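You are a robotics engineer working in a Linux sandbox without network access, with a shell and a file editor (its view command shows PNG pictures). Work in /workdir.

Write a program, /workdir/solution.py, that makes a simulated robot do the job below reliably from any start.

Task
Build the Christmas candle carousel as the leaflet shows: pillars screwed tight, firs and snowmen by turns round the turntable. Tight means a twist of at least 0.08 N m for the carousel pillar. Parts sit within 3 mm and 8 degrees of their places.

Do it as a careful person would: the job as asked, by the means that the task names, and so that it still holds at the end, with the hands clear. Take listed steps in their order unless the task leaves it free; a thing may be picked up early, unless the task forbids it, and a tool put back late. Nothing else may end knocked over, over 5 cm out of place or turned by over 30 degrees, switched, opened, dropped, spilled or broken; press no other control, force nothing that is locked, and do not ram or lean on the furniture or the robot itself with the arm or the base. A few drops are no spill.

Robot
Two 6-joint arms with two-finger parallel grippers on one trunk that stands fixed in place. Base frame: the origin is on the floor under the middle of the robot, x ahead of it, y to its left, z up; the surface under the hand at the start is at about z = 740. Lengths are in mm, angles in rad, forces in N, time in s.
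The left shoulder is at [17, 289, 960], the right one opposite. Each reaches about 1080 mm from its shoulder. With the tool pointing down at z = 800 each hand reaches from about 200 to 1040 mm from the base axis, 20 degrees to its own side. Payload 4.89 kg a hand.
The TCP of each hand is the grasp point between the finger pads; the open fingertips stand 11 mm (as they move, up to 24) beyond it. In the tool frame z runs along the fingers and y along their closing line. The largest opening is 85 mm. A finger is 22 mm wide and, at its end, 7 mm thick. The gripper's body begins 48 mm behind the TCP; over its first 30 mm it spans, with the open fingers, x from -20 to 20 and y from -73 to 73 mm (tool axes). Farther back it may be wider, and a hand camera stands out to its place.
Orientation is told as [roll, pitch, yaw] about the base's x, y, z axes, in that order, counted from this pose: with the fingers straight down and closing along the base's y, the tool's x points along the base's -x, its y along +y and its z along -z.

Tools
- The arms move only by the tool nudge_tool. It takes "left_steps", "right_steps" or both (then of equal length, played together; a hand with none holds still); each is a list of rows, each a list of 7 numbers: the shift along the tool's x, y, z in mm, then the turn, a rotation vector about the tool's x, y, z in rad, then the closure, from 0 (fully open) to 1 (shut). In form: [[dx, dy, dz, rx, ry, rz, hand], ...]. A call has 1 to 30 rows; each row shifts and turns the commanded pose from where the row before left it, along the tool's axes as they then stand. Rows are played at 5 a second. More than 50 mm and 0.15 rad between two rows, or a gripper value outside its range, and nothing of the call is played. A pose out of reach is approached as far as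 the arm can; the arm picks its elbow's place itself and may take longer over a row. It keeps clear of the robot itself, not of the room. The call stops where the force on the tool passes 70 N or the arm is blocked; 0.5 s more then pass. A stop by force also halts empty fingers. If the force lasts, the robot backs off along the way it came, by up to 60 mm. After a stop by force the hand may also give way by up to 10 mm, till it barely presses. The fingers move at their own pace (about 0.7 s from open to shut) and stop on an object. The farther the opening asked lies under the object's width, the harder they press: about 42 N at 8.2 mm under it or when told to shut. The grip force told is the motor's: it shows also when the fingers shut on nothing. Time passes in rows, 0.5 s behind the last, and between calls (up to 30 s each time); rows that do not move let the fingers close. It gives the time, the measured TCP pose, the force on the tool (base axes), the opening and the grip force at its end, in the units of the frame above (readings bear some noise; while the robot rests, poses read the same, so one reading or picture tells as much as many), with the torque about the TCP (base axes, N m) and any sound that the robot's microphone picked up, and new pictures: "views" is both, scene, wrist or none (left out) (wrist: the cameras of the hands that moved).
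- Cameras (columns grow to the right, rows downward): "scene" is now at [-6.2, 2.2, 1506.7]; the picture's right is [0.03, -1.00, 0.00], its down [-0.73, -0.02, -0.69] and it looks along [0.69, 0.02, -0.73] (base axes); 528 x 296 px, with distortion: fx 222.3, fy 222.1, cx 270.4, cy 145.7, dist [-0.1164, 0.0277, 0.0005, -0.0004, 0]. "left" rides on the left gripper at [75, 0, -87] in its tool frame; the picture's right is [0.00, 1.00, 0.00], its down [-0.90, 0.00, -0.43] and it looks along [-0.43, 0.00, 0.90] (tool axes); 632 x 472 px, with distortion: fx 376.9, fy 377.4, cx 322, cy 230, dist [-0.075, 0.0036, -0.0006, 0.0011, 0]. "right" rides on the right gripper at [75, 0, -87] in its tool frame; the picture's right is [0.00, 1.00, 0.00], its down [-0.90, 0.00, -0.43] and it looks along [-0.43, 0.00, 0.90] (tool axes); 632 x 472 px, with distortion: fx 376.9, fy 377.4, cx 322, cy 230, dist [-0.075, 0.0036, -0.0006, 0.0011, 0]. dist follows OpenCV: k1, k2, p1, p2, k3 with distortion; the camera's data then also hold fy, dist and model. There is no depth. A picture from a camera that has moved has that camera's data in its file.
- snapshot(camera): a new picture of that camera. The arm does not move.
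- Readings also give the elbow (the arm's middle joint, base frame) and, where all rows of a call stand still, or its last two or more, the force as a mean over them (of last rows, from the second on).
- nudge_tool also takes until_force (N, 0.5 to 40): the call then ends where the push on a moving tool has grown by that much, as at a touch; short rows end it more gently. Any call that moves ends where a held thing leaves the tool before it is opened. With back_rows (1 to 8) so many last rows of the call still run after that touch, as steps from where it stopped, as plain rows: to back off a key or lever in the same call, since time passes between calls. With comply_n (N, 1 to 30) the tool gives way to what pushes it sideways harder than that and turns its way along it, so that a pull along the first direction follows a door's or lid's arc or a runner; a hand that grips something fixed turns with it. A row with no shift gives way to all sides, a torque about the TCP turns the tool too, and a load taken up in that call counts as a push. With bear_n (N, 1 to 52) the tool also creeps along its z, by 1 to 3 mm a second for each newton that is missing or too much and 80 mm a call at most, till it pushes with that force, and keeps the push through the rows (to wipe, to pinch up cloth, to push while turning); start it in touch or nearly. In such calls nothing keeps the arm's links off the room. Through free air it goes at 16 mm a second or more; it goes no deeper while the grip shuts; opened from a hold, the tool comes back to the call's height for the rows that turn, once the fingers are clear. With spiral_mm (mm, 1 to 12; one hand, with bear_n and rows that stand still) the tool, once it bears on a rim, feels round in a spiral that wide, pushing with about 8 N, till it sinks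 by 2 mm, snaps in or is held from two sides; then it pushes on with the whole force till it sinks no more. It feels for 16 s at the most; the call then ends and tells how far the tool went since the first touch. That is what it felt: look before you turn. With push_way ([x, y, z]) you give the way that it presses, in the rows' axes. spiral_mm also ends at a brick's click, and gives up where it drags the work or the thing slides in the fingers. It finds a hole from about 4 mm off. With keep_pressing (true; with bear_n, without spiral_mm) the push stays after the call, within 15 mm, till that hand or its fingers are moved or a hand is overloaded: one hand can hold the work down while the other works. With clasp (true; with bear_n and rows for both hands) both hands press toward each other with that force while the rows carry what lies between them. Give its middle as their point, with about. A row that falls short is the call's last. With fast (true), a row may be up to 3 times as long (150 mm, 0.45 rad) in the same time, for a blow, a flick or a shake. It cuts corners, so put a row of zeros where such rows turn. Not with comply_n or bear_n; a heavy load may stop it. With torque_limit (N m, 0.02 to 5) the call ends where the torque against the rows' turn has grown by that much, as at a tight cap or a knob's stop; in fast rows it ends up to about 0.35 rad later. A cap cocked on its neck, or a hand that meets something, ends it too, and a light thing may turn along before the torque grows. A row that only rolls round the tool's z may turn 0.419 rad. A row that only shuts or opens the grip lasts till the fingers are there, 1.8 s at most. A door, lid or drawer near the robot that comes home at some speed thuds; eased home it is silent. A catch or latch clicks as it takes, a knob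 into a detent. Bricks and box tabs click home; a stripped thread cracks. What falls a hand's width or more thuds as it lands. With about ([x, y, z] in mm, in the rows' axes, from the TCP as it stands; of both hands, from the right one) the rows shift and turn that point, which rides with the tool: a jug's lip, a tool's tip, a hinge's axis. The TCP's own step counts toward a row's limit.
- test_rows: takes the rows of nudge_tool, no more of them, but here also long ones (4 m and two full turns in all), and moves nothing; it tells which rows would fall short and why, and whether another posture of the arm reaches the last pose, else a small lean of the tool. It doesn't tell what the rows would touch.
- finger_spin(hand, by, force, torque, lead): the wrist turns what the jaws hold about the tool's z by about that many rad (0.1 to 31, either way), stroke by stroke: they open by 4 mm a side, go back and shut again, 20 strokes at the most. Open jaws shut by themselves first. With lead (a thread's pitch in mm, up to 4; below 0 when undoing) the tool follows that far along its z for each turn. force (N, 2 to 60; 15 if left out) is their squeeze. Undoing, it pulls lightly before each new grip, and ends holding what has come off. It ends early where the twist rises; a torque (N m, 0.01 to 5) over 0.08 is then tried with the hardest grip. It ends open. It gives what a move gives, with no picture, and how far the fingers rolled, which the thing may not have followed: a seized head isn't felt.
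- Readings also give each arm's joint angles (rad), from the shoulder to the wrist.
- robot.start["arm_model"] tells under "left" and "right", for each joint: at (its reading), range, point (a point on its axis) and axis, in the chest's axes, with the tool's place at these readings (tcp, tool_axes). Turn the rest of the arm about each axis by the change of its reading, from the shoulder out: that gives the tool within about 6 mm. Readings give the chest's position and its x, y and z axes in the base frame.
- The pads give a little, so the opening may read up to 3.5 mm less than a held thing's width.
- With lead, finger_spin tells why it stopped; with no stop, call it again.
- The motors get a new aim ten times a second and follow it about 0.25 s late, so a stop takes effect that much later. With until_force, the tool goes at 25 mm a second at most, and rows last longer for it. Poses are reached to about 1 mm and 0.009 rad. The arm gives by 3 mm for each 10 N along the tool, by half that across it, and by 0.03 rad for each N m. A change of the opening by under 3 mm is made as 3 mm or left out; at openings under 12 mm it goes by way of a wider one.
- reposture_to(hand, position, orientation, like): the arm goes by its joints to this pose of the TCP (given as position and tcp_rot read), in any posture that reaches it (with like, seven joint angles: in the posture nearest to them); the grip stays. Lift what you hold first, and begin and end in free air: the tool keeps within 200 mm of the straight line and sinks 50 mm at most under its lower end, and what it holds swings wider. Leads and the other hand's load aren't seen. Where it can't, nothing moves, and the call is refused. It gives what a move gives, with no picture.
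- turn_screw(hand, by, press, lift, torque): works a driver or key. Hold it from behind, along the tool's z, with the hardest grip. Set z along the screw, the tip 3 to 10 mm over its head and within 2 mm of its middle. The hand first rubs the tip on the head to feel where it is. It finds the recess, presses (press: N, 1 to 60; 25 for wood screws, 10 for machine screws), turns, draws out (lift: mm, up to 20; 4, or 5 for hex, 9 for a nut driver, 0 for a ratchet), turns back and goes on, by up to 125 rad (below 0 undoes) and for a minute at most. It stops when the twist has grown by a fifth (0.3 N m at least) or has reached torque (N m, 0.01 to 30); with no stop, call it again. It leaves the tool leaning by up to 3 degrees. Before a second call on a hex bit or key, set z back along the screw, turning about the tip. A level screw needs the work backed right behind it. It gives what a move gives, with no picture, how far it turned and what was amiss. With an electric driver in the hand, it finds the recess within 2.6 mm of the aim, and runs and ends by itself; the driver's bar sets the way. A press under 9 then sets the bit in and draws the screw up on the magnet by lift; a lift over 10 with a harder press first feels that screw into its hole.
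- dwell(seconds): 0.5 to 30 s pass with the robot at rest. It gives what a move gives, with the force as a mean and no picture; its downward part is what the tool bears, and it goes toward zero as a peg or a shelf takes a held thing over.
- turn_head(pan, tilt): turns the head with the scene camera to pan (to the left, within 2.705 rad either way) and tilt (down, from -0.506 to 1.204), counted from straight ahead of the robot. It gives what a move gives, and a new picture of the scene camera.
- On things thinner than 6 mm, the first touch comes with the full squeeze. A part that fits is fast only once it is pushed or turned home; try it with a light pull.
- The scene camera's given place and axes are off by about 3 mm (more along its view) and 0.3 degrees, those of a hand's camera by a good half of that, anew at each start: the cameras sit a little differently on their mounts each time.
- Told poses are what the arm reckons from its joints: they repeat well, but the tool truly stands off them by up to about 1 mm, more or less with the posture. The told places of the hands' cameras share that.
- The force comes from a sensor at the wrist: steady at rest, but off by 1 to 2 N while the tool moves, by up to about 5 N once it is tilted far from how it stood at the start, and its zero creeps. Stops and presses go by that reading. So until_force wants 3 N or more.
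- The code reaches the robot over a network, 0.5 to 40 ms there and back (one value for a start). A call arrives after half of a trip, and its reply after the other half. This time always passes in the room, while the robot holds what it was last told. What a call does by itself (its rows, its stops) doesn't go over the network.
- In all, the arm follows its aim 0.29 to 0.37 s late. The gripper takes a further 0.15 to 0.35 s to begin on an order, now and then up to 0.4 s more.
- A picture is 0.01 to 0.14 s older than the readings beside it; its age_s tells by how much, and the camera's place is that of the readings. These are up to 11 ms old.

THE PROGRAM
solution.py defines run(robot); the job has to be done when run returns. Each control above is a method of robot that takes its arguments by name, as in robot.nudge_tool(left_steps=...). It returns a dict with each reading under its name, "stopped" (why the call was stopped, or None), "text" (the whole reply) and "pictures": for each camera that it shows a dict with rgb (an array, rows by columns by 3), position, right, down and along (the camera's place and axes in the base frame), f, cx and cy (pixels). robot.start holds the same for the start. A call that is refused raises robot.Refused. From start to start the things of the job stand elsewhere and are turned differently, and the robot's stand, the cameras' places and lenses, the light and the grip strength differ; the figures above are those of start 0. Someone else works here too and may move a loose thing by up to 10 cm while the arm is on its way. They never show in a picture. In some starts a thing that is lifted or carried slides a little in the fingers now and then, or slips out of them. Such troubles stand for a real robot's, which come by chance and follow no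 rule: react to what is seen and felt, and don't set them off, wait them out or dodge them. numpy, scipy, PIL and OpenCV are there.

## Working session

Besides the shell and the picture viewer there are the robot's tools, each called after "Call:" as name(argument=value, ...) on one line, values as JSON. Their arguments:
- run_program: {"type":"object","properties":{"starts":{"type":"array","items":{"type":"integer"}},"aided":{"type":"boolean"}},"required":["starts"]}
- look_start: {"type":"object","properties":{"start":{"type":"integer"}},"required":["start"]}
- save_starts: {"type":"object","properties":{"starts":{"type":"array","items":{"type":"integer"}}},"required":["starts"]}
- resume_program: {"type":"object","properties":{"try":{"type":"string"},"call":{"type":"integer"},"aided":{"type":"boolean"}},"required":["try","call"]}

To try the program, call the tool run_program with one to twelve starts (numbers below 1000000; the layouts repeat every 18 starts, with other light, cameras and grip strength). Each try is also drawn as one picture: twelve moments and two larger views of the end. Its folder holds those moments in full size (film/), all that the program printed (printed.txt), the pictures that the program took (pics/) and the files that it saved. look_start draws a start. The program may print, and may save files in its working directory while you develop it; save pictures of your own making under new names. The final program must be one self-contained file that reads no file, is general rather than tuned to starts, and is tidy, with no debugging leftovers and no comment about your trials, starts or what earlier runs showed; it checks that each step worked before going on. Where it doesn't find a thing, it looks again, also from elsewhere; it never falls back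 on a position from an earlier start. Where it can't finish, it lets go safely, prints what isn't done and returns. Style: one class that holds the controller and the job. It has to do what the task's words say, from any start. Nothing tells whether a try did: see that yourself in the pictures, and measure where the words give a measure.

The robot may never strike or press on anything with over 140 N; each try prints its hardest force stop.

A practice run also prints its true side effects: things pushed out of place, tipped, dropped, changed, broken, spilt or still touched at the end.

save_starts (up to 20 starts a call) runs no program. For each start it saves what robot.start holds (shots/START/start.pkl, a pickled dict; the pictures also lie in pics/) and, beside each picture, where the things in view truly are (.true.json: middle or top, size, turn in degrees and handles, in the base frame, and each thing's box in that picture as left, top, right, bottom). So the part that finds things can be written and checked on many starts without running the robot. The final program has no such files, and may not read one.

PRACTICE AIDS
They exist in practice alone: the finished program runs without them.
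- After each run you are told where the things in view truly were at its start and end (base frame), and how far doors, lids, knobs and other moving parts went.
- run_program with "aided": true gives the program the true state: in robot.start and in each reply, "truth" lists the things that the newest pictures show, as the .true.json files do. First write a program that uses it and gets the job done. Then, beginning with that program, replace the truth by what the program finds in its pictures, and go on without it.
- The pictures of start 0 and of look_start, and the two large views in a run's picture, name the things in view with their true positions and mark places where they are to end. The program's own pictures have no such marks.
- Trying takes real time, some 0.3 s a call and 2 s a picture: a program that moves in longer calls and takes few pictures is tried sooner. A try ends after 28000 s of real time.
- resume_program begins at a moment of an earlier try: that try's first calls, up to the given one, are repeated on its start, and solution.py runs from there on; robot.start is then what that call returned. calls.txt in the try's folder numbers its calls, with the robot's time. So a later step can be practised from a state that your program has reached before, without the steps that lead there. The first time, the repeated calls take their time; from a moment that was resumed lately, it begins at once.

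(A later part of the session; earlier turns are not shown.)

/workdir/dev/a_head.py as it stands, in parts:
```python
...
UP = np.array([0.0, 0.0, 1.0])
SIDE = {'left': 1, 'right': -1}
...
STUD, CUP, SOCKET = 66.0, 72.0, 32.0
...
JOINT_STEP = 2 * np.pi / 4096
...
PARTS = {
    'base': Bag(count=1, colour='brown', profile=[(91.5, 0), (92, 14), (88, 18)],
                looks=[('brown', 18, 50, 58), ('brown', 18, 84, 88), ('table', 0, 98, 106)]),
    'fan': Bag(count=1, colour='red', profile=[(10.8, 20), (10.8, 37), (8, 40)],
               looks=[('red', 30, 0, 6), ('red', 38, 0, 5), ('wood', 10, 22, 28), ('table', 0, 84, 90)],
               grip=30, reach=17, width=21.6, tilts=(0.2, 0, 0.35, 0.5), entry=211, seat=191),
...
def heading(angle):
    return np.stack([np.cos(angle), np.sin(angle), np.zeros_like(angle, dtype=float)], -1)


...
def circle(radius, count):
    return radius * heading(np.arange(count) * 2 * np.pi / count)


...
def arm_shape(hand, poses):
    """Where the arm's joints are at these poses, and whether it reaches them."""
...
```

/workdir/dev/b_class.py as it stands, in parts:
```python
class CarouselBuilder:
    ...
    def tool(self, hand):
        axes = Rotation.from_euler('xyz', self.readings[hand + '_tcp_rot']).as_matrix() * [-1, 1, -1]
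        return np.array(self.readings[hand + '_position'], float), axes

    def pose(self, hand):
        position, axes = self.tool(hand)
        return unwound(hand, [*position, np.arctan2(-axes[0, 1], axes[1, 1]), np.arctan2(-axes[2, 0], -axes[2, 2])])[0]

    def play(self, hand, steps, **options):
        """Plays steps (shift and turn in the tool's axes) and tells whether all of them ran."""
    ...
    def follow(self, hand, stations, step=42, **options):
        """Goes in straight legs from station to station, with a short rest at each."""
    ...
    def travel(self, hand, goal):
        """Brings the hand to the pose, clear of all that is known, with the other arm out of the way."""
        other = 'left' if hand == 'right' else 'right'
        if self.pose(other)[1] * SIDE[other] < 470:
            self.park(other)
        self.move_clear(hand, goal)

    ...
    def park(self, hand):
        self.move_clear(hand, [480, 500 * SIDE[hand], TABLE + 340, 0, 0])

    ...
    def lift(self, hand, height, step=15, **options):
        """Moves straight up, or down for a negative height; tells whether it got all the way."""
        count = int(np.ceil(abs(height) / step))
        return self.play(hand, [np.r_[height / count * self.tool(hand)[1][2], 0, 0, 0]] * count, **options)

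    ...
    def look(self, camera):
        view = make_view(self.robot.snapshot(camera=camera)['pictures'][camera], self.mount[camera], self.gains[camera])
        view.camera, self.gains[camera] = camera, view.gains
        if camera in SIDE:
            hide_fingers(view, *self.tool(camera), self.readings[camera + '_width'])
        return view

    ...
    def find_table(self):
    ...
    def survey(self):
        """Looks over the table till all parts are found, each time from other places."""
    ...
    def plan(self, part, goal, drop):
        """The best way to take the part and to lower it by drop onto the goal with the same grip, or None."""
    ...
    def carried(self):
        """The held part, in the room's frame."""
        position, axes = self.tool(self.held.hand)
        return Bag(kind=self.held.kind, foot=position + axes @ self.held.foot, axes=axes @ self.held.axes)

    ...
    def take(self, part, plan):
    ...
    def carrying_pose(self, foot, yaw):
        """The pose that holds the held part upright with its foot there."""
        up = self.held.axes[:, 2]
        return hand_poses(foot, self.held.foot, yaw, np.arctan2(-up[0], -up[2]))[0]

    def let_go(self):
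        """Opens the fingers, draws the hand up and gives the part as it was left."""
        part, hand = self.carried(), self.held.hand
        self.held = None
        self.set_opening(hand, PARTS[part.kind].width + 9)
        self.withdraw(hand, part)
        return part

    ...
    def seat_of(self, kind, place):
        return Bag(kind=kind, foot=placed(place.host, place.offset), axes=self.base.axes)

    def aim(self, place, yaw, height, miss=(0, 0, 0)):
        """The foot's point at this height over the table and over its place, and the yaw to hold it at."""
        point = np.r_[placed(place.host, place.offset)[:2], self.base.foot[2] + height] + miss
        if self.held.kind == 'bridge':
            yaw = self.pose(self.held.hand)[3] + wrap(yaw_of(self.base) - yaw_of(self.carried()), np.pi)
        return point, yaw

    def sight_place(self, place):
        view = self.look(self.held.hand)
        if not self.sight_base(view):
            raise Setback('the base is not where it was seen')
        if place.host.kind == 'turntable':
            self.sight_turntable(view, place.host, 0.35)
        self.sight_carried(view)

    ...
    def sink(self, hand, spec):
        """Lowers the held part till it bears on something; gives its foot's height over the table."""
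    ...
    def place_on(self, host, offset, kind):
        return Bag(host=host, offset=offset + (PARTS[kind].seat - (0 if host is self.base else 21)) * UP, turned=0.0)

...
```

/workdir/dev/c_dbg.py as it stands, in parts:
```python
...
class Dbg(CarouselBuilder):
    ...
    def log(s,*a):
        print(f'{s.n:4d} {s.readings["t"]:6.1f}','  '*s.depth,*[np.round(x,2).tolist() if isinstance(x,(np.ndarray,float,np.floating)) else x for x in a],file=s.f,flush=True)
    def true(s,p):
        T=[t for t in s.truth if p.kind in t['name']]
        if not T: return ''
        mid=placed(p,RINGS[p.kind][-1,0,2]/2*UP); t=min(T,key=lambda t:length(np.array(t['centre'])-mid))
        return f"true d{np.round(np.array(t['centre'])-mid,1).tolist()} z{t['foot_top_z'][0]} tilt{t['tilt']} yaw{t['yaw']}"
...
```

View /workdir/runs/013_start20/film.png

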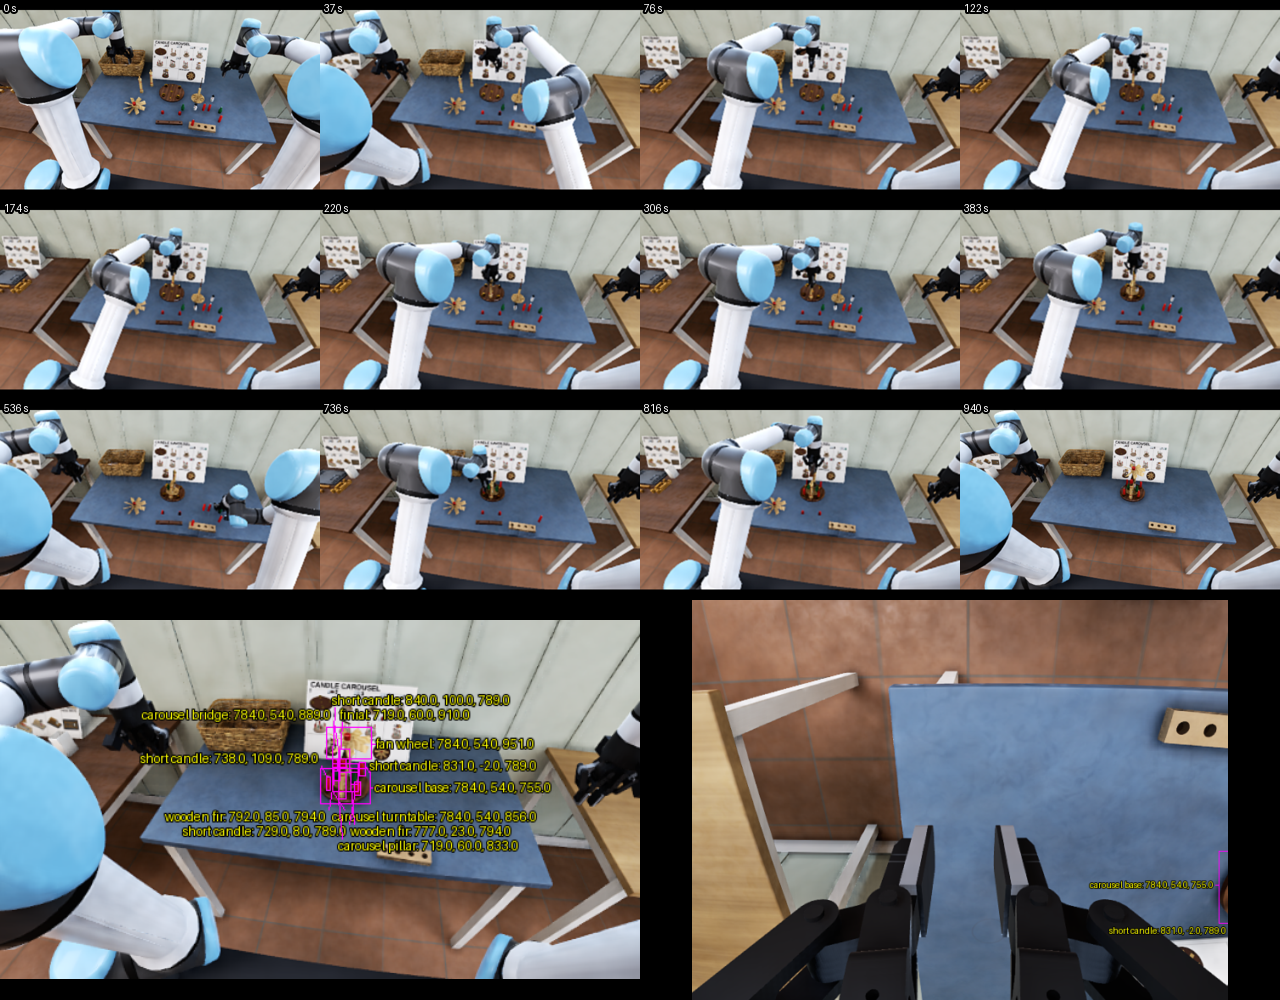

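```bash
cd /workdir && cat > dev/lg.sh <<'E'
# usage: lg.sh run from to
awk -v a=$2 -v b=$3 '$1>=a && $1<=b' /workdir/runs/$1/log.txt | grep -v -E "^ *[0-9]+ +[0-9.]+ +(twist|torque)|torque grew" | sed -E "s/np.float64//g; s/ +/ /g; s/'//g; s/, /,/g" | cut -c1-${4:-170}
E
for s in 19 22 24; do echo == $s; sh dev/lg.sh 013_start$s 160 320 | grep -v settle | head -36; done
```

```text
== 19
 167 321.4 held turntable d [3.92,-0.7,-0.58] up [-0.148,-0.005,-0.989] w 4.8 {out: 0.4,soc: 0.11} true d[3.6,1.7,-14.6] z760.0 tilt0 yaw-78.0
 169 327.3 base True [822.52,30.21,740.07] 86.65 moved [0.85,0.21,0.21] 0.06 {cup: 0.93}
 169 327.3 held turntable d [-1.21,0.3,0.19] up [-0.147,-0.01,-0.989] w 4.8 {out: 0.49,soc: 0.11} true d[2.7,2.8,-14.6] z775.0 tilt0 yaw-63.0
 175 334.8 sink turntable 41.92 seat 21 entry 30 [-0.2,0.7,0.4]
 177 335.7 base True [822.25,30.08,740.08] 86.69 moved [-0.27,-0.13,0.01] 0.03 {cup: 0.93}
 177 335.7 held turntable d [0.61,0.62,-0.1] up [-0.147,-0.012,-0.989] w 4.8 {out: 0.54,soc: 0.14} true d[2.1,2.9,-10.7] z770.0 tilt0 yaw-62.0
 183 343.0 sink turntable 34.23 seat 21 entry 30 [-0.1,0.3,0.3]
 188 348.7 sink turntable 34.35 seat 21 entry 30 [0.1,0.6,0.7]
 194 355.6 sink turntable 34.31 seat 21 entry 30 [0.9,-0.7,1.5]
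 199 362.3 sink turntable 28.82 seat 21 entry 30 [0.0,-0.1,0.0]
 203 368.0 sink turntable 29.04 seat 21 entry 30 [-0.2,1.4,0.4]
 208 374.9 sink turntable 28.82 seat 21 entry 30 [0.7,0.1,0.1]
 213 381.8 sink turntable 29.13 seat 21 entry 30 [-0.1,0.1,0.2]
 218 388.5 sink turntable 28.82 seat 21 entry 30 [0.1,-1.5,0.9]
 222 394.2 sink turntable 28.83 seat 21 entry 30 [0.5,-0.4,0.4]
 225 398.6 sink turntable 28.83 seat 21 entry 30 [0.5,0.5,0.5]
 228 403.1 sink turntable 28.83 seat 21 entry 30 [0.3,0.4,0.1]
 234 410.9 sink turntable 28.82 seat 21 entry 30 [0.4,0.7,0.3]
 239 417.7 sink turntable 28.82 seat 21 entry 30 [-0.3,0.8,0.4]
 240 418.6 SETBACK the turntable does not go into its place
 242 425.1 held turntable d [5.32,0.05,-0.79] up [-0.147,-0.009,-0.989] w 4.8 {out: 0.44,soc: 0.12} true d[5.4,3.0,-11.9] z755.0 tilt2 yaw-57.0
 265 461.8 stock 8 [] turn(922,-68)e10 889
 265 461.8 STEP mount_part turntable
 265 461.8 plan turntable [922.5,-67.5,740.0] (right,0.3,0,(22.4),[0.26,0.39]) 0.34
 268 473.1 sight turntable False [922.5,-67.5,740.0] moved [0.0,0.0,0.0] {out: 0.2} true d[3.5,-9.5,7.1] z740.0 tilt12 yaw-48.0
 268 473.1 SETBACK the turntable is not where it was seen
 287 504.4 stock 8 [] turn(922,-68)e10 1017
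 287 504.4 STEP mount_part turntable
 287 504.4 plan turntable [922.5,-67.5,740.0] (right,0.3,0,(22.4),[0.26,0.39]) 0.48
 290 515.3 sight turntable False [922.5,-67.5,740.0] moved [0.0,0.0,0.0] {out: 0.21} true d[3.5,-9.5,7.1] z740.0 tilt12 yaw-48.0
 290 515.3 SETBACK the turntable is not where it was seen
 309 546.6 stock 8 [] turn(922,-68)e10 975
 309 546.6 STEP mount_part turntable
 309 546.6 plan turntable [922.5,-67.5,740.0] (right,0.3,0,(22.4),[0.26,0.39]) 0.37
 312 557.9 sight turntable False [922.5,-67.5,740.0] moved [0.0,0.0,0.0] {out: 0.23} true d[3.5,-9.5,7.1] z740.0 tilt12 yaw-48.0
 312 557.9 SETBACK the turntable is not where it was seen
== 22
 163 312.5 sight turntable True [835.35,-167.57,740.0] moved [-2.15,-0.07,0.0] {out: 0.94,soc: 0.26} true d[-0.4,0.6,0.1] z740.0 tilt0 yaw176.0
 171 322.8 !! nudge_tool [stopped in row 5 (right hand): the held thing left the tool; the commanded pose is now the measured one]
 171 324.7 SETBACK the turntable slipped out
 190 354.7 stock 8 [] 1091
 190 354.7 STEP mount_part turntable
 190 354.7 plan turntable [837.5,-167.5,740.0] (right,0,0,(23.6),[0.13,0.52]) 0.18
 193 365.2 sight turntable True [836.16,-168.97,740.0] moved [-1.34,-1.47,0.0] {out: 0.92,soc: 0.26} true d[-1.2,1.0,0.1] z740.0 tilt0 yaw177.0
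 202 377.4 held turntable d [0.35,-0.98,-0.0] up [0.0,0.003,-1.0] w 4.8 {out: 0.94,soc: 0.25} true d[-0.3,0.7,0.2] z776.0 tilt0 yaw176.0
 204 383.8 base True [716.73,66.8,739.99] 86.36 moved [1.73,-0.2,-0.01] 0.41 {cup: 0.88}
 204 383.8 held turntable d [1.27,-0.07,0.0] up [-0.001,0.001,-1.0] w 4.8 {out: 0.57,soc: 0.23} true d[0.6,0.9,-4.8] z785.0 tilt0 yaw-161.0
 206 388.7 sink turntable 26.21 seat 21 entry 30 [0.0,-0.3,0.7]
 209 391.6 base True [716.69,66.81,739.93] 86.36 moved [-0.04,0.0,-0.06] 0.0 {cup: 0.86}
 209 391.6 held turntable d [1.19,-0.46,-0.0] up [-0.001,0.002,-1.0] w 4.8 {out: 0.54,soc: 0.24} true d[0.7,1.7,-5.4] z768.0 tilt0 yaw-161.0
 212 396.9 sink turntable 26.37 seat 21 entry 30 [0.4,-0.5,0.8]
 220 408.0 sink turntable 26.28 seat 21 entry 30 [0.3,-1.2,0.7]
 228 419.1 sink turntable 26.29 seat 21 entry 30 [0.0,-0.9,0.6]
 232 426.1 sink turntable 26.18 seat 21 entry 30 [-0.3,-0.8,0.2]
 237 433.9 sink turntable 26.19 seat 21 entry 30 [-0.1,-0.6,0.7]
 245 445.2 sink turntable 26.38 seat 21 entry 30 [0.2,-0.9,0.2]
 253 456.4 sink turntable 26.47 seat 21 entry 30 [0.4,-1.4,0.5]
 261 467.6 sink turntable 26.18 seat 21 entry 30 [0.1,-0.8,0.3]
 269 478.8 sink turntable 26.17 seat 21 entry 30 [0.2,-0.7,0.4]
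 274 486.7 sink turntable 26.17 seat 21 entry 30 [0.4,-0.5,0.6]
 282 497.6 sink turntable 26.4 seat 21 entry 30 [0.2,-0.2,0.8]
 289 507.6 sink turntable 26.28 seat 21 entry 30 [0.2,0.5,0.5]
 297 518.4 sink turntable 26.27 seat 21 entry 30 [-0.3,-0.3,0.6]
 299 521.4 SETBACK the turntable does not go into its place
 299 521.4 FAILED elf.place_on(base,np.zeros(3),turntable))
 299 521.4 END
== 24
 160 309.1 base True [771.98,39.69,740.01] -118.53 moved [-1.8,-1.36,0.12] 1.31 {cup: 0.31}
 160 309.1 STEP mount_part turntable
 160 309.1 plan turntable [797.5,-222.5,740.0] (right,0,0,(23.3),[0.13,0.39]) 0.27
 164 319.3 sight turntable True [797.31,-221.71,740.0] moved [-0.19,0.79,0.0] {out: 0.91,soc: 0.27} true d[-0.3,0.7,0.1] z740.0 tilt0 yaw-52.0
 173 330.9 held turntable d [0.05,-0.9,-0.0] up [0.002,0.005,-1.0] w 4.7 {out: 0.89,soc: 0.27} true d[-0.1,0.4,0.0] z775.0 tilt0 yaw-53.0
 175 337.2 base False [771.98,39.69,740.01] -118.53 moved [0.0,0.0,0.0] 0.0 {cup: 0.05}
 175 337.2 SETBACK the base is not where it was seen
 177 342.5 held turntable d [0.0,0.0,0.0] up [0.002,0.005,-1.0] w 4.7 {out: 0.1,soc: 0.01} true d[-40.3,-16.4,26.6] z776.0 tilt51 yaw-46.0
 200 378.8 stock 8 [turntable] 1035
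 218 409.8 stock 16 [] turn(570,-98)e26 1448
 218 409.8 STEP mount_part turntable
 218 409.8 plan turntable [570.0,-97.5,740.0] (right,0.15,0,(23.4),[0.39,0.52]) 0.2
 221 422.4 sight turntable True [576.2,-93.45,740.0] moved [6.2,4.05,0.0] {out: 0.36,soc: 0.08} true d[-4.2,22.4,9.1] z736.0 tilt16 yaw-64.0
 229 433.8 SETBACK the fingers did not close on the turntable
 248 462.6 stock 8 [] turn(570,-98)e26 1015
 248 462.6 STEP mount_part turntable
 248 462.6 plan turntable [570.0,-97.5,740.0] (right,0.15,0,(23.4),[0.39,0.52]) 0.39
 251 473.6 sight turntable True [577.25,-98.48,740.0] moved [7.25,-0.98,0.0] {out: 0.35,soc: 0.09} true d[-5.2,27.5,9.1] z736.0 tilt16 yaw-64.0
 259 484.8 SETBACK the fingers did not close on the turntable
 278 513.9 stock 8 [turntable] 1034
 296 545.6 stock 16 [] turn(570,-98)e26 1119
 296 545.6 STEP mount_part turntable
 296 545.6 plan turntable [570.0,-97.5,740.0] (right,0.15,0,(23.4),[0.39,0.52]) 0.31
 299 559.2 sight turntable True [576.01,-93.05,740.0] moved [6.01,4.45,0.0] {out: 0.34,soc: 0.08} true d[-4.0,22.1,9.1] z736.0 tilt16 yaw-64.0
 305 568.5 SETBACK the fingers did not close on the turntable
 305 568.5 FAILED ^^^^^^^^^^^
 305 568.5 END
```

```bash
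cd /workdir && sh dev/lg.sh 013_start24 30 160 | grep -v settle| cut -c1-150; grep -E "twist|torque " runs/013_start24/log.txt | grep -v '!!' | sed -E 's/ +/ /g' | tail -14; echo; sh dev/lg.sh 013_start23 30 260 | grep -v settle| cut -c1-150 | sed -n '9,32p'; sh dev/lg.sh 013_start23 575 700 | grep -v settle| cut -c1-150 | head -14
```

```text
 33 65.9 calib left [-0.75,0.52,4.77] [1.27,0.41,1.13] [781.18,48.86,739.73] {cup: 0.98}
 33 65.9 stock 14 [] 1053
 33 65.9 STEP mount_part pillar
 33 65.9 plan pillar [722.5,217.5,740.0] (left,0.15,0,(23.3),[-0.13,-0.26]) 0.19
 36 79.0 sight pillar True [724.44,218.47,740.0] moved [1.94,0.97,0.0] {out: 0.88} true d[0.6,1.5,-0.5] z740.0 tilt0 yaw-87.0
 43 88.6 held pillar d [-0.12,-0.93,0.01] up [-0.143,-0.003,-0.99] w 23.2 {out: 0.85} true d[-0.1,1.5,0.1] z775.0 tilt0 yaw-87.0
 45 92.2 base True [781.34,49.23,740.0] 178.29 moved [-0.66,1.23,0.0] 0.63 {cup: 0.5}
 45 92.2 held pillar d [0.02,0.09,-0.0] up [-0.144,-0.003,-0.99] w 23.2 {out: 0.79} true d[0.4,1.4,-0.0] z790.0 tilt0 yaw-95.0
 51 101.5 sink pillar 21.62 seat 22 entry 30 [0.6,0.3,0.6]
 54 104.6 STEP screw_tight 
 54 104.6 sweep left 0 -2.49 2.41
 57 111.5 sight pillar True [847.65,46.61,762.0] moved [0.34,-0.66,0.0] {out: 0.82} true d[-0.7,1.4,0.5] z762.0 tilt0 yaw-95.0
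 98 188.8 STEP find_base_again left
 101 195.2 base True [781.65,49.35,739.84] 176.02 moved [0.31,0.11,-0.17] 0.08 {cup: 0.98}
 101 195.2 STEP mount_part pillar
 101 195.2 plan pillar [810.0,300.0,740.0] (left,0,0,(23.7),[0.0,-0.39]) 0.07
 104 199.7 sight pillar True [811.98,302.72,740.0] moved [1.98,2.72,0.0] {out: 0.88} true d[0.0,1.3,-0.5] z740.0 tilt0 yaw-58.0
 113 211.4 held pillar d [0.59,1.07,-0.02] up [0.001,-0.021,-1.0] w 23.2 {out: 0.9} true d[0.1,1.1,-0.5] z775.0 tilt1 yaw-58.0
 115 215.2 base True [781.78,49.05,739.89] 176.03 moved [0.13,-0.3,0.06] 0.01 {cup: 0.6}
 115 215.2 held pillar d [-1.01,0.47,-0.0] up [0.001,-0.022,-1.0] w 23.2 {out: 0.82} true d[-0.3,1.6,0.8] z789.0 tilt1 yaw-81.0
 118 221.3 sink pillar 22.32 seat 22 entry 30 [-0.9,1.2,-0.4]
 121 224.3 STEP screw_tight 
 121 224.3 sweep left 0 -3.03 2.37
 124 231.4 sight pillar True [713.83,51.1,761.89] moved [-2.1,-2.51,0.0] {out: 0.8} true d[0.2,0.9,0.6] z762.0 tilt0 yaw-80.0
 157 304.8 STEP find_base_again left
 160 309.1 base True [771.98,39.69,740.01] -118.53 moved [-1.8,-1.36,0.12] 1.31 {cup: 0.31}
 160 309.1 STEP mount_part turntable
 160 309.1 plan turntable [797.5,-222.5,740.0] (right,0,0,(23.3),[0.13,0.39]) 0.27
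 85 166.1 twist 4.24 [4.23, 1.0] [-0.1, -0.1, -0.6] [0.02, -0.16, 0.0]
 87 170.7 twist 0.67 [0.66, 1.0] [0.3, -0.1, 2.1] [0.03, 0.03, -0.01]
 88 171.7 torque 0.0 [0.7, -0.1, 2.7]
 94 183.7 twist 4.9 [0.71, 0.0] [0.4, 0.1, 0.4] [0.0, 0.01, -0.14]
 95 184.7 torque -0.14 [0.2, 0.0, -0.3]
 97 187.0 torque 0.0 [0.5, 0.2, -0.3]
 131 244.9 twist 5.4 [5.4, 1.0] [0.3, 0.4, 0.2] [-0.03, 0.08, 0.02]
 136 257.4 twist 5.4 [5.4, 1.0] [0.9, 0.4, -0.8] [0.04, 0.11, 0.02]
 141 269.6 twist 5.4 [5.4, 1.0] [0.6, 0.3, -0.9] [0.01, 0.11, 0.0]
 146 282.0 twist 5.4 [5.4, 1.0] [0.0, -0.1, -0.4] [0.03, 0.1, 0.0]
 151 291.9 twist 2.23 [2.24, 1.0] [-2.4, 0.9, -0.2] [-0.03, 0.06, 0.03]
 153 299.7 twist 3.16 [1.59, 0.0] [-1.4, 0.5, 0.8] [0.03, 0.04, -0.15]
 154 300.7 torque -0.13 [-1.1, -0.4, -0.3]
 156 302.9 torque 0.01 [0.4, 0.0, -0.4]

 53 105.9 sink pillar 21.94 seat 22 entry 30 [-0.5,-0.2,2.8]
 56 109.0 STEP screw_tight 
 56 109.0 sweep left 0 -3.14 2.26
 59 116.2 sight pillar True [795.15,-78.1,762.16] moved [0.44,-0.59,0.0] {out: 0.78} true d[-1.1,0.1,0.3] z762.0 tilt0 yaw-106.0
 93 184.0 STEP find_base_again left
 96 187.9 base True [795.43,-11.88,740.05] 90.6 moved [1.53,1.63,-0.11] 0.6 {cup: 0.88}
 96 187.9 STEP mount_part pillar
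 96 187.9 plan pillar [877.5,225.0,740.0] (left,0,0,(23.7),[-0.13,-0.26]) 0.09
 99 192.8 sight pillar True [879.6,226.28,740.0] moved [2.1,1.28,0.0] {out: 0.86} true d[-1.6,-0.3,-0.5] z740.0 tilt0 yaw-62.0
 108 204.8 held pillar d [0.57,-0.57,-0.0] up [-0.004,0.004,-1.0] w 23.2 {out: 0.91} true d[-0.8,0.6,0.6] z775.0 tilt0 yaw-61.0
 110 208.3 base True [795.43,-11.78,739.94] 90.57 moved [0.01,0.11,-0.11] -0.03 {cup: 0.68}
 110 208.3 held pillar d [1.25,1.0,-0.0] up [-0.006,-0.0,-1.0] w 23.2 {out: 0.71} true d[-0.5,-0.2,-3.5] z786.0 tilt0 yaw-71.0
 116 216.9 sink pillar 26.05 seat 22 entry 30 [-0.9,2.6,0.2]
 119 219.7 base True [795.45,-10.31,739.81] 89.94 moved [0.02,1.47,-0.13] -0.63 {cup: 0.65}
 119 219.7 held pillar d [1.57,0.29,-0.02] up [-0.009,-0.004,-1.0] w 23.2 {out: 0.69} true d[0.7,-0.6,-4.5] z771.0 tilt1 yaw-72.0
 121 223.2 sink pillar 26.7 seat 22 entry 30 [0.0,1.8,-1.6]
 129 232.7 sink pillar 34.28 seat 22 entry 30 [0.1,0.3,0.3]
 132 236.9 sink pillar 26.28 seat 22 entry 30 [-0.2,3.0,0.6]
 137 243.5 sink pillar 32.69 seat 22 entry 30 [0.6,1.1,-0.7]
 144 251.1 sink pillar 34.29 seat 22 entry 30 [0.1,0.1,-0.1]
 151 258.7 sink pillar 32.5 seat 22 entry 30 [0.4,1.0,-0.2]
 154 263.1 sink pillar 26.28 seat 22 entry 30 [-0.7,1.3,-0.4]
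 162 272.6 sink pillar 34.3 seat 22 entry 30 [0.5,0.2,0.0]
 165 276.0 sink pillar 34.28 seat 22 entry 30 [0.4,-0.1,-0.2]
 583 971.7 sink bridge 166.42 seat 143.5 entry 211 [0.7,-0.4,1.1]
 589 984.8 sink bridge 166.33 seat 143.5 entry 211 [0.7,-0.4,1.2]
 599 1002.0 sink bridge 165.84 seat 143.5 entry 211 [0.9,-0.6,1.1]
 609 1018.9 sink bridge 165.76 seat 143.5 entry 211 [1.1,-0.6,2.1]
 615 1032.0 sink bridge 166.33 seat 143.5 entry 211 [0.8,0.3,1.8]
 625 1048.8 sink bridge 165.73 seat 143.5 entry 211 [1.1,-0.1,1.9]
 635 1066.2 sink bridge 165.48 seat 143.5 entry 211 [1.5,-0.8,1.4]
 645 1083.8 sink bridge 165.45 seat 143.5 entry 211 [-0.1,0.5,1.2]
 654 1099.8 sink bridge 165.56 seat 143.5 entry 211 [-0.1,-0.5,1.8]
 660 1113.2 sink bridge 165.46 seat 143.5 entry 211 [0.6,-0.8,1.5]
 668 1128.5 sink bridge 164.81 seat 143.5 entry 211 [0.3,0.1,1.7]
 678 1146.1 sink bridge 165.24 seat 143.5 entry 211 [1.0,0.5,1.0]
 680 1150.1 SETBACK the bridge does not go into its place
 680 1150.1 FAILED ^^^^^^^^^^^^^^^^^^^^^^^^^^^^^^^^^^^^^^^^^^^^^
```

```bash
cd /workdir && cat > dev/slides.py <<'E'
import sys,re,glob
for d in sys.argv[1:]:
    out=[]; last=None
    for l in open(d+'/log.txt'):
        m=re.search(r'^ *(\d+).* held (\w+) .*true d\[(.*?)\] z(\S+) tilt(\d+)',l)
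        if 'STEP' in l: last=None
        if m:
            v=[float(x) for x in m[3].split(',')]
            if max(map(abs,v))>3 or int(m[5])>1:
                if last is None or max(abs(a-b) for a,b in zip(v,last))>1.5: out.append(f'{m[1]}:{m[2]}{v}t{m[5]}')
                last=v
        if 'left the tool' in l: out.append(l.split()[0]+':DROP')
    print(d,*out)
E
python3 dev/slides.py runs/013*
```

```text
runs/013_start0 342:candle[-0.8, -1.6, 3.8]t0 344:candle[2.3, -1.5, 4.6]t1
runs/013_start19 167:turntable[3.6, 1.7, -14.6]t0 177:turntable[2.1, 2.9, -10.7]t0 242:turntable[5.4, 3.0, -11.9]t2
runs/013_start20 387:candle[-3.2, 2.8, 3.9]t0
runs/013_start22 171:DROP 204:turntable[0.6, 0.9, -4.8]t0
runs/013_start23 110:pillar[-0.5, -0.2, -3.5]t0 551:bridge[-22.0, 98.0, 0.8]t1 554:bridge[-11.2, -100.5, 1.4]t1
runs/013_start24 177:turntable[-40.3, -16.4, 26.6]t51
runs/013_start25 200:snowman[-3.8, 1.3, -0.0]t0 232:fir[-4.1, 1.2, -0.2]t1 396:candle[-3.3, 1.2, -0.1]t1
runs/013_start27
```

```bash
cd /workdir && grep -n -B2 -A5 SETBACK runs/013_start25/log.txt | sed -E "s/np.float64//g; s/ +/ /g; s/'//g; s/, /,/g" | cut -c1-170 | head -30; sh dev/lg.sh 013_start25 196 240 | grep -v settle; cat > dev/moves.py <<'E'
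import sys,json,numpy as np
for d in sys.argv[1:]:
    P=[json.loads(l) for l in open(d+'/pics.jsonl')]; known=[]; out=[]
    for p in P:
        for t in p['truth'] or []:
            c=np.array(t['centre'])
            if t['foot_top_z'][0]>745 or (p['held'] and p['held'] in t['name']): continue
            if not any(n==t['name'] and np.linalg.norm(c-k)<6 for n,k in known):
                if p['pic']>12: out.append(f"{p['n']}:{t['name'].split()[-1]}{c[:2].astype(int).tolist()}y{t['yaw']:.0f}t{t['tilt']}")
                known.append((t['name'],c))
    print(d,*out)
E
python3 dev/moves.py runs/013*
```

```text
65- 163 319.3 plan snowman [557.5,-120.0,740.0] (right,0.4,0,(18.4),[0.92,0.0]) 0.57
66- 166 324.3 sight snowman False [557.5,-120.0,740.0] moved [0.0,0.0,0.0] {out: 0.23} true d[-1.5,1.0,0.0] z740.0 tilt0 yaw101.0
67: 166 324.3 SETBACK the snowman is not where it was seen
68- 185 353.6 stock 8 [] 1666
69- 185 353.6 STEP mount_part snowman
70- 185 353.6 plan snowman [555.0,-120.0,740.0] (left,0.4,0,(18.3),[-1.18,-0.26]) 0.44
71- 189 367.9 sight snowman True [558.83,-120.91,740.0] moved [3.83,-0.91,0.0] {out: 0.6} true d[-2.8,1.9,0.0] z740.0 tilt0 yaw101.0
72- 195 376.5 settle 4 [-0.46,-0.73,-0.82]
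--
202- 504 865.4 plan fan [617.5,275.0,740.0] (left,0.2,0,(23.7),[0.0,-0.39]) 0.07
203- 507 871.4 sight fan False [617.5,275.0,740.0] moved [0.0,0.0,0.0] {out: 0.0} true d[11.5,-49.0,0.0] z740.0 tilt0 yaw-72.0
204: 507 871.4 SETBACK the fan is not where it was seen
205- 526 898.5 stock 8 [] 1691
206- 526 898.5 STEP mount_part fan
207- 526 898.5 plan fan [632.5,222.5,740.0] (left,0.2,0,(23.7),[-0.13,-0.39]) 0.22
208- 530 909.3 sight fan True [632.26,225.52,740.0] moved [-0.24,3.02,0.0] {out: 0.51} true d[-3.3,0.5,0.0] z740.0 tilt0 yaw-72.0
209- 536 917.4 settle 4 [0.02,-0.44,1.26]
210- 539 920.3 held fan d [0.44,-0.21,-0.09] up [-0.198,0.0,-0.98] w 21.9 {out: 0.71} true d[-2.6,0.3,-0.6] z774.0 tilt0 yaw-72.0
211- 541 925.0 base False [687.5,-0.5,740.0] 89.38 moved [0.0,0.0,0.0] 0.0 {cup: 0.04}
212: 541 925.0 SETBACK the base is not where it was seen
213- 541 925.0 FAILED ^^^^^^^^^^^^^^^^^^^^^^^^^^^^^^^^^^^^^^^^^^^^^^
214- File "solution.py",line 1275,in persist
215- return super().persist(wrapped,*a)
216- ~~~~~~~~~~~~~~~^^^^^^^^^^^^
217- File "solution.py",line 1168,in persist
 198 379.3 held snowman d [-0.56,0.15,0.24] up [-0.388,0.006,-0.922] w 21.3 {out: 0.42} true d[-2.9,3.0,-0.2] z775.0 tilt1 yaw101.0
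 200 382.3 base True [689.08,-1.91,740.44] 88.51 moved [1.08,-1.41,0.44] -0.87 {cup: 0.65}
 200 382.3 sockets [0.45,-0.8,0.0] -0.45 -7.84 {cup: 0.65,soc: 0.14} true d[-2.5,1.7,-0.3] z761.0 tilt0 yaw173.0
 200 382.3 held snowman d [0.23,-0.97,-0.1] up [-0.388,0.008,-0.922] w 21.3 {out: 0.41} true d[-3.8,1.3,-0.0] z793.0 tilt0 yaw153.0
 206 391.8 sink snowman 23.9 seat 26 entry 33 [-1.0,0.4,2.1]
 209 394.7 STEP present 
 209 394.7 sweep left 0 -1.17 0.34
 212 399.5 sight turntable True [688.7,-2.26,761.44] moved [-0.82,0.46,0.0] {out: 0.87,soc: 0.19} true d[-1.7,1.3,-0.3] z761.0 tilt0 yaw173.0
 224 416.7 sockets [-0.55,-0.1,0.0] 0.18 -91.26 {out: 0.87,soc: 0.21} true d[-1.2,1.4,-0.3] z761.0 tilt0 yaw88.0
 224 416.7 STEP mount_part fir
 224 416.7 plan fir [637.5,-162.5,740.0] (left,0.4,0,(19.4),[-0.65,-0.13]) 0.59
 227 422.0 sight fir True [641.35,-162.14,740.0] moved [3.85,0.36,0.0] {out: 0.76} true d[-3.3,1.1,0.0] z740.0 tilt0 yaw6.0
 232 429.3 held fir d [-0.24,0.16,0.1] up [-0.395,0.005,-0.919] w 24.0 {out: 0.47} true d[-4.1,1.2,-0.2] z775.0 tilt1 yaw6.0
 234 433.9 base True [688.88,-1.61,740.45] 88.52 moved [-0.19,0.3,0.01] 0.02 {cup: 0.56}
 234 433.9 sockets [-0.75,-0.35,0.0] -0.45 -91.7 {cup: 0.56,soc: 0.13} true d[-1.1,1.0,-0.3] z761.0 tilt0 yaw88.0
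 234 433.9 held fir d [0.45,-0.96,-0.2] up [-0.396,0.005,-0.918] w 24.0 {out: 0.32} true d[-4.1,0.4,-0.1] z793.0 tilt0 yaw36.0
 240 442.6 sink fir 28.65 seat 26 entry 33 [0.1,0.4,2.3]
runs/013_start0 153:leaflet[1029, -41]y-97t0 209:holder[545, -280]y-90t0
runs/013_start19 249:turntable[926, -77]y-48t12
runs/013_start20
runs/013_start22
runs/013_start23 200:pillar[738, 122]y-71t0 219:holder[645, -230]y-90t0
runs/013_start24 160:base[778, 28]y163t0 175:base[744, 49]y-178t36 177:base[751, 84]y-156t0 184:turntable[572, -71]y-64t16 184:fir[644, -133]y121t0
runs/013_start25 189:holder[545, -230]y-90t0 507:wheel[629, 226]y-72t0 512:basket[1035, 450]y-87t0
runs/013_start27
```

```bash
cd /workdir && grep calib runs/013*/log.txt | sed -E "s/ +/ /g; s/'//g; s/, /,/g; s/runs.013_//; s/.log.txt://" ; python3 - <<'E'
import re,glob,numpy as np
for d in sorted(glob.glob('/workdir/runs/013*')):
    R={'left':[],'right':[]}
    for l in open(d+'/log.txt'):
        m=re.search(r"plan (\w+) .*\('(\w+)', (\S+), .*\[(\S+), (\S+)\]\)",l)
        if m: h=m[2]; yaw=float(m[4])
        if 'sweep' in l: h=None
        m=re.search(r'sight (\w+) True.*true d\[(.*?)\] z740',l)
        if m and h:
            v=[float(x) for x in m[2].split(',')]; c,s=np.cos(yaw),np.sin(yaw)
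            R[h].append(f"{m[1][:3]}{v[0]*c+v[1]*s:.1f},{-v[0]*s+v[1]*c:.1f}")
    print(d[-7:],'L',*R['left'],'| R',*R['right'])
E
```

```text
start0 26 43.9 calib right [0.03,-0.51,0.98] [0.47,-0.59,-0.06] [712.75,-69.12,739.82] {cup: 0.97}
start0 33 66.0 calib left [-0.2,-1.09,-3.92] [0.78,0.28,0.95] [712.6,-69.19,739.86] {cup: 0.99}
start19 26 45.7 calib right [-0.04,0.2,-0.56] [-0.9,-0.72,-0.55] [821.22,31.14,739.76] {cup: 0.98}
start19 33 68.0 calib left [-0.57,-0.05,-5.37] [-1.63,0.48,1.65] [820.93,30.91,739.81] {cup: 0.97}
start20 26 43.9 calib right [0.44,0.07,1.66] [-0.22,-0.24,-0.42] [781.16,57.81,739.78] {cup: 0.98}
start20 33 66.5 calib left [0.54,-0.0,-0.39] [-1.91,0.61,0.59] [781.93,58.89,740.05] {cup: 0.98}
start22 26 45.1 calib right [0.53,1.97,1.05] [-3.59,1.84,0.92] [714.31,69.97,740.03] {cup: 0.96}
start22 33 67.0 calib left [1.68,-0.04,1.36] [0.17,2.5,0.38] [714.04,68.8,739.88] {cup: 0.99}
start23 26 44.1 calib right [0.73,1.26,0.8] [-1.44,0.91,0.22] [793.49,-11.44,740.07] {cup: 0.97}
start23 33 65.8 calib left [-0.83,0.67,-1.98] [-1.6,-1.25,0.12] [793.71,-11.6,739.95] {cup: 0.95}
start24 26 43.0 calib right [-0.16,-0.29,0.87] [-0.83,-0.27,0.37] [781.47,49.16,739.8] {cup: 0.99}
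start24 33 65.9 calib left [-0.75,0.52,4.77] [1.27,0.41,1.13] [781.18,48.86,739.73] {cup: 0.98}
start25 26 43.8 calib right [1.16,0.95,1.75] [0.15,0.11,-0.37] [686.1,0.92,739.59] {cup: 0.98}
start25 33 65.2 calib left [-0.05,0.31,0.15] [-1.18,1.47,1.01] [687.15,1.15,740.3] {cup: 0.98}
start27 26 44.8 calib right [0.81,0.19,1.65] [-1.2,0.35,-0.24] [739.15,14.02,739.66] {cup: 0.98}
start27 33 66.3 calib left [0.33,0.52,2.11] [0.12,1.71,1.32] [739.1,14.69,739.99] {cup: 0.97}
_start0 L pil1.0,0.6 pil0.9,0.9 sno-0.1,0.9 sno-1.3,1.1 fir-0.6,0.9 can-0.8,1.6 can-0.2,1.3 fin1.1,-0.0 fan-0.1,0.9 | R tur1.0,0.6 fir0.0,-0.4 can-0.2,0.7 bri0.7,-1.4 fin0.7,0.2
start19 L pil-0.4,0.1 pil-0.6,0.6 | R tur-0.4,0.9
start20 L pil-1.2,-0.9 pil-1.4,0.2 tur-1.5,-0.5 sno-2.1,-0.4 can-1.5,-1.0 bri-2.5,-0.5 fin-1.0,-0.5 fin-1.6,-0.4 fan-1.0,-0.2 | R fir-0.8,0.7 sno-0.1,0.7 fir-1.0,0.7 can-0.8,0.7 can-1.5,-0.3
start22 L pil-1.2,2.2 pil-1.0,2.0 | R tur-0.3,0.6 tur-1.1,1.1
start23 L pil-1.4,-0.6 pil-1.5,-0.5 pil-1.3,-0.7 can-2.0,-1.2 | R tur-1.0,0.6 sno-1.6,0.0 fir-1.3,-0.2 sno-1.5,0.0 fir-1.5,-0.1 can-1.8,-0.3 can-1.3,0.4 can-1.7,-0.2 bri-1.5,-1.0
start24 L pil0.4,1.6 pil0.0,1.3 | R tur-0.2,0.7
start25 L pil-1.9,-0.2 pil-1.7,-0.2 sno-2.8,-1.9 fir-3.3,-1.1 can-3.0,-1.2 fin-2.0,0.0 fan-3.3,0.1 | R tur0.1,0.9 sno-1.0,1.1 fir-0.8,0.8 can-0.6,1.1 can-0.9,1.3 can-0.6,0.2 bri1.3,0.8 fin-0.2,1.7
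start27 L pil0.2,-0.5 pil0.2,0.6 can-0.9,0.7 fin0.1,0.0 fan0.4,-0.1 | R tur0.7,-0.2 sno0.5,0.4 fir-0.1,-0.3 sno0.5,0.9 fir0.7,0.3 can0.4,0.8 can-0.2,0.1 can0.1,0.2 bri0.5,-0.3 fin0.1,-0.1
```

```bash
cd /workdir && cat > dev/e8.py <<'E'
class E(Dbg):
    def J(s,h): return np.array(s.readings[h+'_joint angles'])[[0,1,3,4,5,6]]/JOINT_STEP
    def build(s):
        for hand in SIDE: s.park(hand)
        s.find_table(); s.survey(); base=s.base
        for kind,off in (('candle',circle(CUP,8)[1::2][1]),('pillar',STUD*heading(0.)),('turntable',np.zeros(3))):
            place=s.place_on(base,off,kind); spec=PARTS[kind]; goal=s.seat_of(kind,place)
            part=[p for p in s.loose if p.kind==kind][0]; plan=s.plan(part,goal,10); h=plan.hand; s.take(part,plan); yaw=plan.put[3]
            s.travel(h,s.carrying_pose(goal.foot+(spec.entry-spec.seat+20)*UP,yaw))
            if kind=='candle':
                for k in ([1,0],[1,0],[1,0],[-1,0],[-1,0],[-1,0],[0,1],[0,1],[0,1],[0,-1],[0,-1],[0,-1],[0,0],[0,0],[2,2],[-2,-2]):
                    position,axes=s.tool(h); arm=arm_shape(h,s.pose(h)[None]); spins=JOINT_STEP*arm.hinges[0]; k=np.array(k); j=s.J(h)
                    step=(k@np.cross(spins,position-arm.pivots[0]),k@spins)
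                    s.play(h,[(np.array(step)@axes).ravel(),np.zeros(6)]); s.log(k,step[0],s.tool(h)[0]-position,np.round(s.J(h)-j))
            for miss,bear in (([1.8,0,0],4),([0,2,0],8),([-2,-2,0],3)):
                s.sight_place(place); point,yaw=s.aim(place,yaw,spec.entry+4,miss); s.follow(h,[s.carrying_pose(point,yaw)],8)
                s.sink(h,spec); p0=s.carried().foot; ax=s.tool(h)[1]
                s.play(h,[np.zeros(6)]*2,bear_n=bear,spiral_mm=4,push_way=[float(x) for x in -ax[2]])
                s.log('spiral',bear,s.carried().foot-p0,'h',s.carried().foot[2]-740,s.readings[h+'_force']); s.look(h); s.log(s.true(s.carried()),s.true(s.base))
                if bear!=3: s.lift(h,spec.entry+6-(s.carried().foot[2]-740),5)
            part=s.let_go(); part.place=place; s.mounted.append(part)
def run(robot):
    b=E(robot)
    try: b.build()
    except Exception as e: b.log('FAILED',traceback.format_exc()[-900:]); print('FAILED',repr(e))
E
cat dev/a_head.py dev/b_class.py dev/c_dbg.py dev/e8.py > solution.py
```

```text
(no output)
```

Call:
run_program(starts=[27], aided=true)

```text
start 27: the program ran to its end; ended at 294 s after 144 calls; force stops 0; side effects: none; picture: runs/014_start27/film.png
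truly, at the start (base frame, mm): carousel base middle [740.0, 14.0, 755.0], turned -93.0 degrees; finial middle [936.0, 141.0, 754.0], turned -159.0 degrees; finial middle [916.0, -10.0, 754.0], turned -81.0 degrees; carousel turntable middle [895.0, -190.0, 835.0], turned 52.0 degrees; wooden fir middle [869.0, -50.0, 768.0], turned 88.0 degrees; wooden snowman middle [674.0, -207.0, 767.0], turned -131.0 degrees; wooden fir middle [763.0, -230.0, 768.0], turned -96.0 degrees; wooden snowman middle [688.0, -298.0, 767.0], turned 120.0 degrees; carousel bridge middle [587.0, 51.0, 746.0], turned 89.0 degrees; fan wheel middle [623.0, 360.0, 760.0], turned -78.0 degrees; short candle middle [648.0, -140.0, 771.0], turned -146.0 degrees; short candle middle [702.0, -138.0, 771.0], turned -59.0 degrees; short candle middle [545.0, -198.0, 771.0], turned -70.0 degrees; short candle middle [784.0, -151.0, 771.0], turned 6.0 degrees; carousel pillar middle [814.0, 153.0, 814.0], turned -95.0 degrees; carousel pillar middle [747.0, 207.0, 814.0], turned -97.0 degrees
truly, at the end (base frame, mm): carousel base middle [740.0, 18.0, 755.0], turned -93.0 degrees; finial middle [916.0, -10.0, 754.0], turned -81.0 degrees; carousel turntable middle [740.0, 19.0, 856.0], turned 68.0 degrees; wooden fir middle [869.0, -50.0, 768.0], turned 88.0 degrees; wooden snowman middle [674.0, -207.0, 767.0], turned -131.0 degrees; wooden fir middle [763.0, -230.0, 768.0], turned -96.0 degrees; wooden snowman middle [688.0, -298.0, 767.0], turned 120.0 degrees; carousel bridge middle [587.0, 51.0, 746.0], turned 89.0 degrees; fan wheel middle [623.0, 360.0, 760.0], turned -78.0 degrees; short candle middle [648.0, -140.0, 771.0], turned -146.0 degrees; short candle middle [702.0, -138.0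, 771.0], turned -59.0 degrees; short candle middle [545.0, -198.0, 771.0], turned -70.0 degrees; short candle middle [687.0, -30.0, 789.0], turned 21.0 degrees; carousel pillar middle [744.0, 84.0, 837.0], turned -98.0 degrees; carousel pillar middle [747.0, 207.0, 814.0], turned -97.0 degrees; card holder middle [595.0, -230.0, 749.0], turned -90.0 degrees
```

```bash
cd /workdir; sh dev/lg.sh 014_start27 34 400 330 | grep -v -E "held|plan|settle|sight"
```

```text
 48 99.4 [1,0] [-0.33,-0.13,-0.19] [0.1,0.0,-0.1] [0.0,0.0,0.0,0.0,0.0,0.0]
 49 100.5 [1,0] [-0.33,-0.13,-0.19] [0.0,0.0,0.0] [0.0,0.0,0.0,0.0,0.0,0.0]
 50 101.5 [1,0] [-0.33,-0.13,-0.19] [-0.9,-0.4,-1.1] [1.0,0.0,2.0,2.0,0.0,0.0]
 51 102.5 [-1,0] [0.33,0.13,0.19] [0.0,0.0,0.0] [0.0,0.0,0.0,0.0,0.0,0.0]
 52 103.5 [-1,0] [0.33,0.13,0.19] [0.9,0.2,0.9] [-1.0,0.0,-2.0,-2.0,0.0,0.0]
 53 104.6 [-1,0] [0.33,0.13,0.19] [0.0,0.1,0.1] [0.0,0.0,0.0,0.0,0.0,0.0]
 54 105.6 [0,1] [-0.13,0.35,0.0] [0.0,-0.1,-0.1] [0.0,0.0,0.0,0.0,0.0,0.0]
 55 106.6 [0,1] [-0.13,0.35,0.0] [-0.2,1.1,-0.3] [-1.0,0.0,1.0,2.0,-5.0,-1.0]
 56 107.7 [0,1] [-0.13,0.35,0.0] [0.0,0.0,0.0] [0.0,0.0,0.0,0.0,0.0,1.0]
 57 108.7 [0,-1] [0.13,-0.35,-0.0] [0.0,0.0,0.0] [0.0,0.0,0.0,0.0,0.0,0.0]
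 58 109.7 [0,-1] [0.13,-0.35,-0.0] [0.0,0.0,0.0] [0.0,0.0,0.0,0.0,0.0,0.0]
 59 110.8 [0,-1] [0.13,-0.35,-0.0] [0.2,-1.2,0.2] [1.0,0.0,-1.0,-2.0,5.0,0.0]
 60 111.8 [0,0] [0.0,0.0,0.0] [0.0,-0.1,0.1] [0.0,0.0,0.0,0.0,0.0,0.0]
 61 112.8 [0,0] [0.0,0.0,0.0] [0.0,0.1,0.0] [0.0,0.0,0.0,0.0,0.0,0.0]
 62 113.9 [2,2] [-0.93,0.44,-0.38] [-0.2,1.0,-0.2] [1.0,1.0,-1.0,0.0,0.0,1.0]
 63 114.9 [-2,-2] [0.93,-0.44,0.38] [0.2,-1.0,0.0] [-1.0,-1.0,1.0,0.0,0.0,-1.0]
 64 114.9 base True [739.06,14.58,740.0] 87.11 moved [1.56,-0.42,0.0] -0.55 {cup: 0.4}
 66 118.9 sink candle 29.2 seat 18 entry 31 [-0.8,0.2,1.0]
 67 123.8 spiral 4 [-0.6,0.0,-11.4] h 17.8 [0.2,0.7,1.0]
 68 123.8 true d[0.4,-0.4,0.4] z758.0 tilt0 yaw21.0 true d[0.9,-0.6,6.0] z740.0 tilt0 yaw-93.0
 70 125.4 base True [739.62,14.43,739.85] 87.11 moved [0.55,-0.14,-0.16] 0.0 {cup: 0.38}
 72 128.8 sink candle 30.25 seat 18 entry 31 [0.6,0.1,0.7]
 73 132.7 spiral 8 [-0.26,-1.34,-12.2] h 17.9 [0.2,0.0,0.9]
 74 132.7 true d[-0.1,0.1,0.4] z758.0 tilt0 yaw21.0 true d[0.4,0.6,6.2] z740.0 tilt0 yaw-93.0
 76 134.2 base True [739.52,14.5,739.94] 87.01 moved [-0.1,0.07,0.09] -0.1 {cup: 0.39}
 78 137.2 sink candle 30.88 seat 18 entry 31 [-0.3,0.8,0.3]
 79 145.7 spiral 3 [0.5,1.84,-12.7] h 18.12 [0.4,0.2,0.9]
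 80 145.7 true d[0.2,0.0,0.1] z758.0 tilt1 yaw21.0 true d[-0.5,-0.5,6.1] z740.0 tilt0 yaw-93.0
 97 173.3 base True [738.33,14.39,739.97] 86.83 moved [-1.19,-0.11,0.03] -0.18 {cup: 0.65}
 99 177.2 sink pillar 30.23 seat 22 entry 30 [-0.8,0.2,0.9]
 100 183.4 spiral 4 [-2.18,-2.05,-8.5] h 21.7 [-0.5,-0.1,0.0]
 101 183.4 true d[0.8,-0.1,0.8] z762.0 tilt0 yaw-102.0 true d[0.7,-1.4,6.0] z740.0 tilt0 yaw-93.0
 103 184.7 base True [739.37,17.03,739.95] 86.67 moved [1.04,2.64,-0.02] -0.16 {cup: 0.64}
 105 187.7 sink pillar 29.88 seat 22 entry 30 [-0.6,-0.4,0.5]
 106 193.1 spiral 8 [1.65,-2.03,-9.11] h 20.72 [-0.4,-0.1,0.4]
 107 193.1 true d[0.3,-1.0,1.8] z762.0 tilt0 yaw-100.0 true d[1.6,-2.0,6.1] z740.0 tilt0 yaw-94.0
 109 194.6 base True [741.08,18.86,740.0] 86.17 moved [1.72,1.83,0.05] -0.5 {cup: 0.65}
 111 198.1 sink pillar 28.74 seat 22 entry 30 [-0.5,0.3,0.1]
 112 204.8 spiral 3 [0.75,4.02,-8.02] h 20.73 [-0.7,0.5,0.4]
 113 204.8 true d[-0.0,-0.9,1.8] z762.0 tilt0 yaw-98.0 true d[-1.1,-0.9,6.0] z740.0 tilt0 yaw-93.0
 126 229.2 base True [739.65,17.74,740.04] 87.0 moved [-1.43,-1.12,0.04] 0.83 {cup: 0.81}
 128 234.9 sink turntable 20.77 seat 21 entry 30 [0.3,1.3,0.6]
 129 234.9 !! nudge_tool [the right tool went since the first touch: [-1.2,0.9,-0.4]]
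 129 252.1 spiral 4 [-0.73,0.79,-0.3] h 20.51 [0.5,-0.3,5.3]
 130 252.1 true d[-0.0,-0.5,0.6] z760.0 tilt1 yaw67.0 true d[0.3,0.3,6.0] z740.0 tilt0 yaw-93.0
 132 253.6 base True [739.68,18.17,740.05] 87.01 moved [0.03,0.43,0.01] 0.01 {cup: 0.82}
 134 259.4 sink turntable 20.36 seat 21 entry 30 [0.4,-0.1,0.6]
 135 259.4 !! nudge_tool [the right tool went since the first touch: [-0.8,-0.5,-1.1]]
 135 276.6 spiral 8 [0.24,0.48,-1.0] h 19.41 [1.2,-0.4,6.8]
 136 276.6 true d[0.7,-0.3,1.7] z760.0 tilt1 yaw68.0 true d[0.3,-0.2,6.0] z740.0 tilt0 yaw-93.0
 138 278.1 base True [739.62,18.31,740.06] 87.02 moved [-0.06,0.14,0.01] 0.01 {cup: 0.86}
 140 281.8 sink turntable 29.36 seat 21 entry 30 [0.6,1.1,0.3]
 141 290.6 spiral 3 [2.93,2.38,-10.1] h 19.32 [-0.2,0.9,0.7]
 142 290.6 true d[-0.6,-0.4,1.8] z761.0 tilt0 yaw68.0 true d[0.4,-0.3,5.9] z740.0 tilt0 yaw-93.0
```

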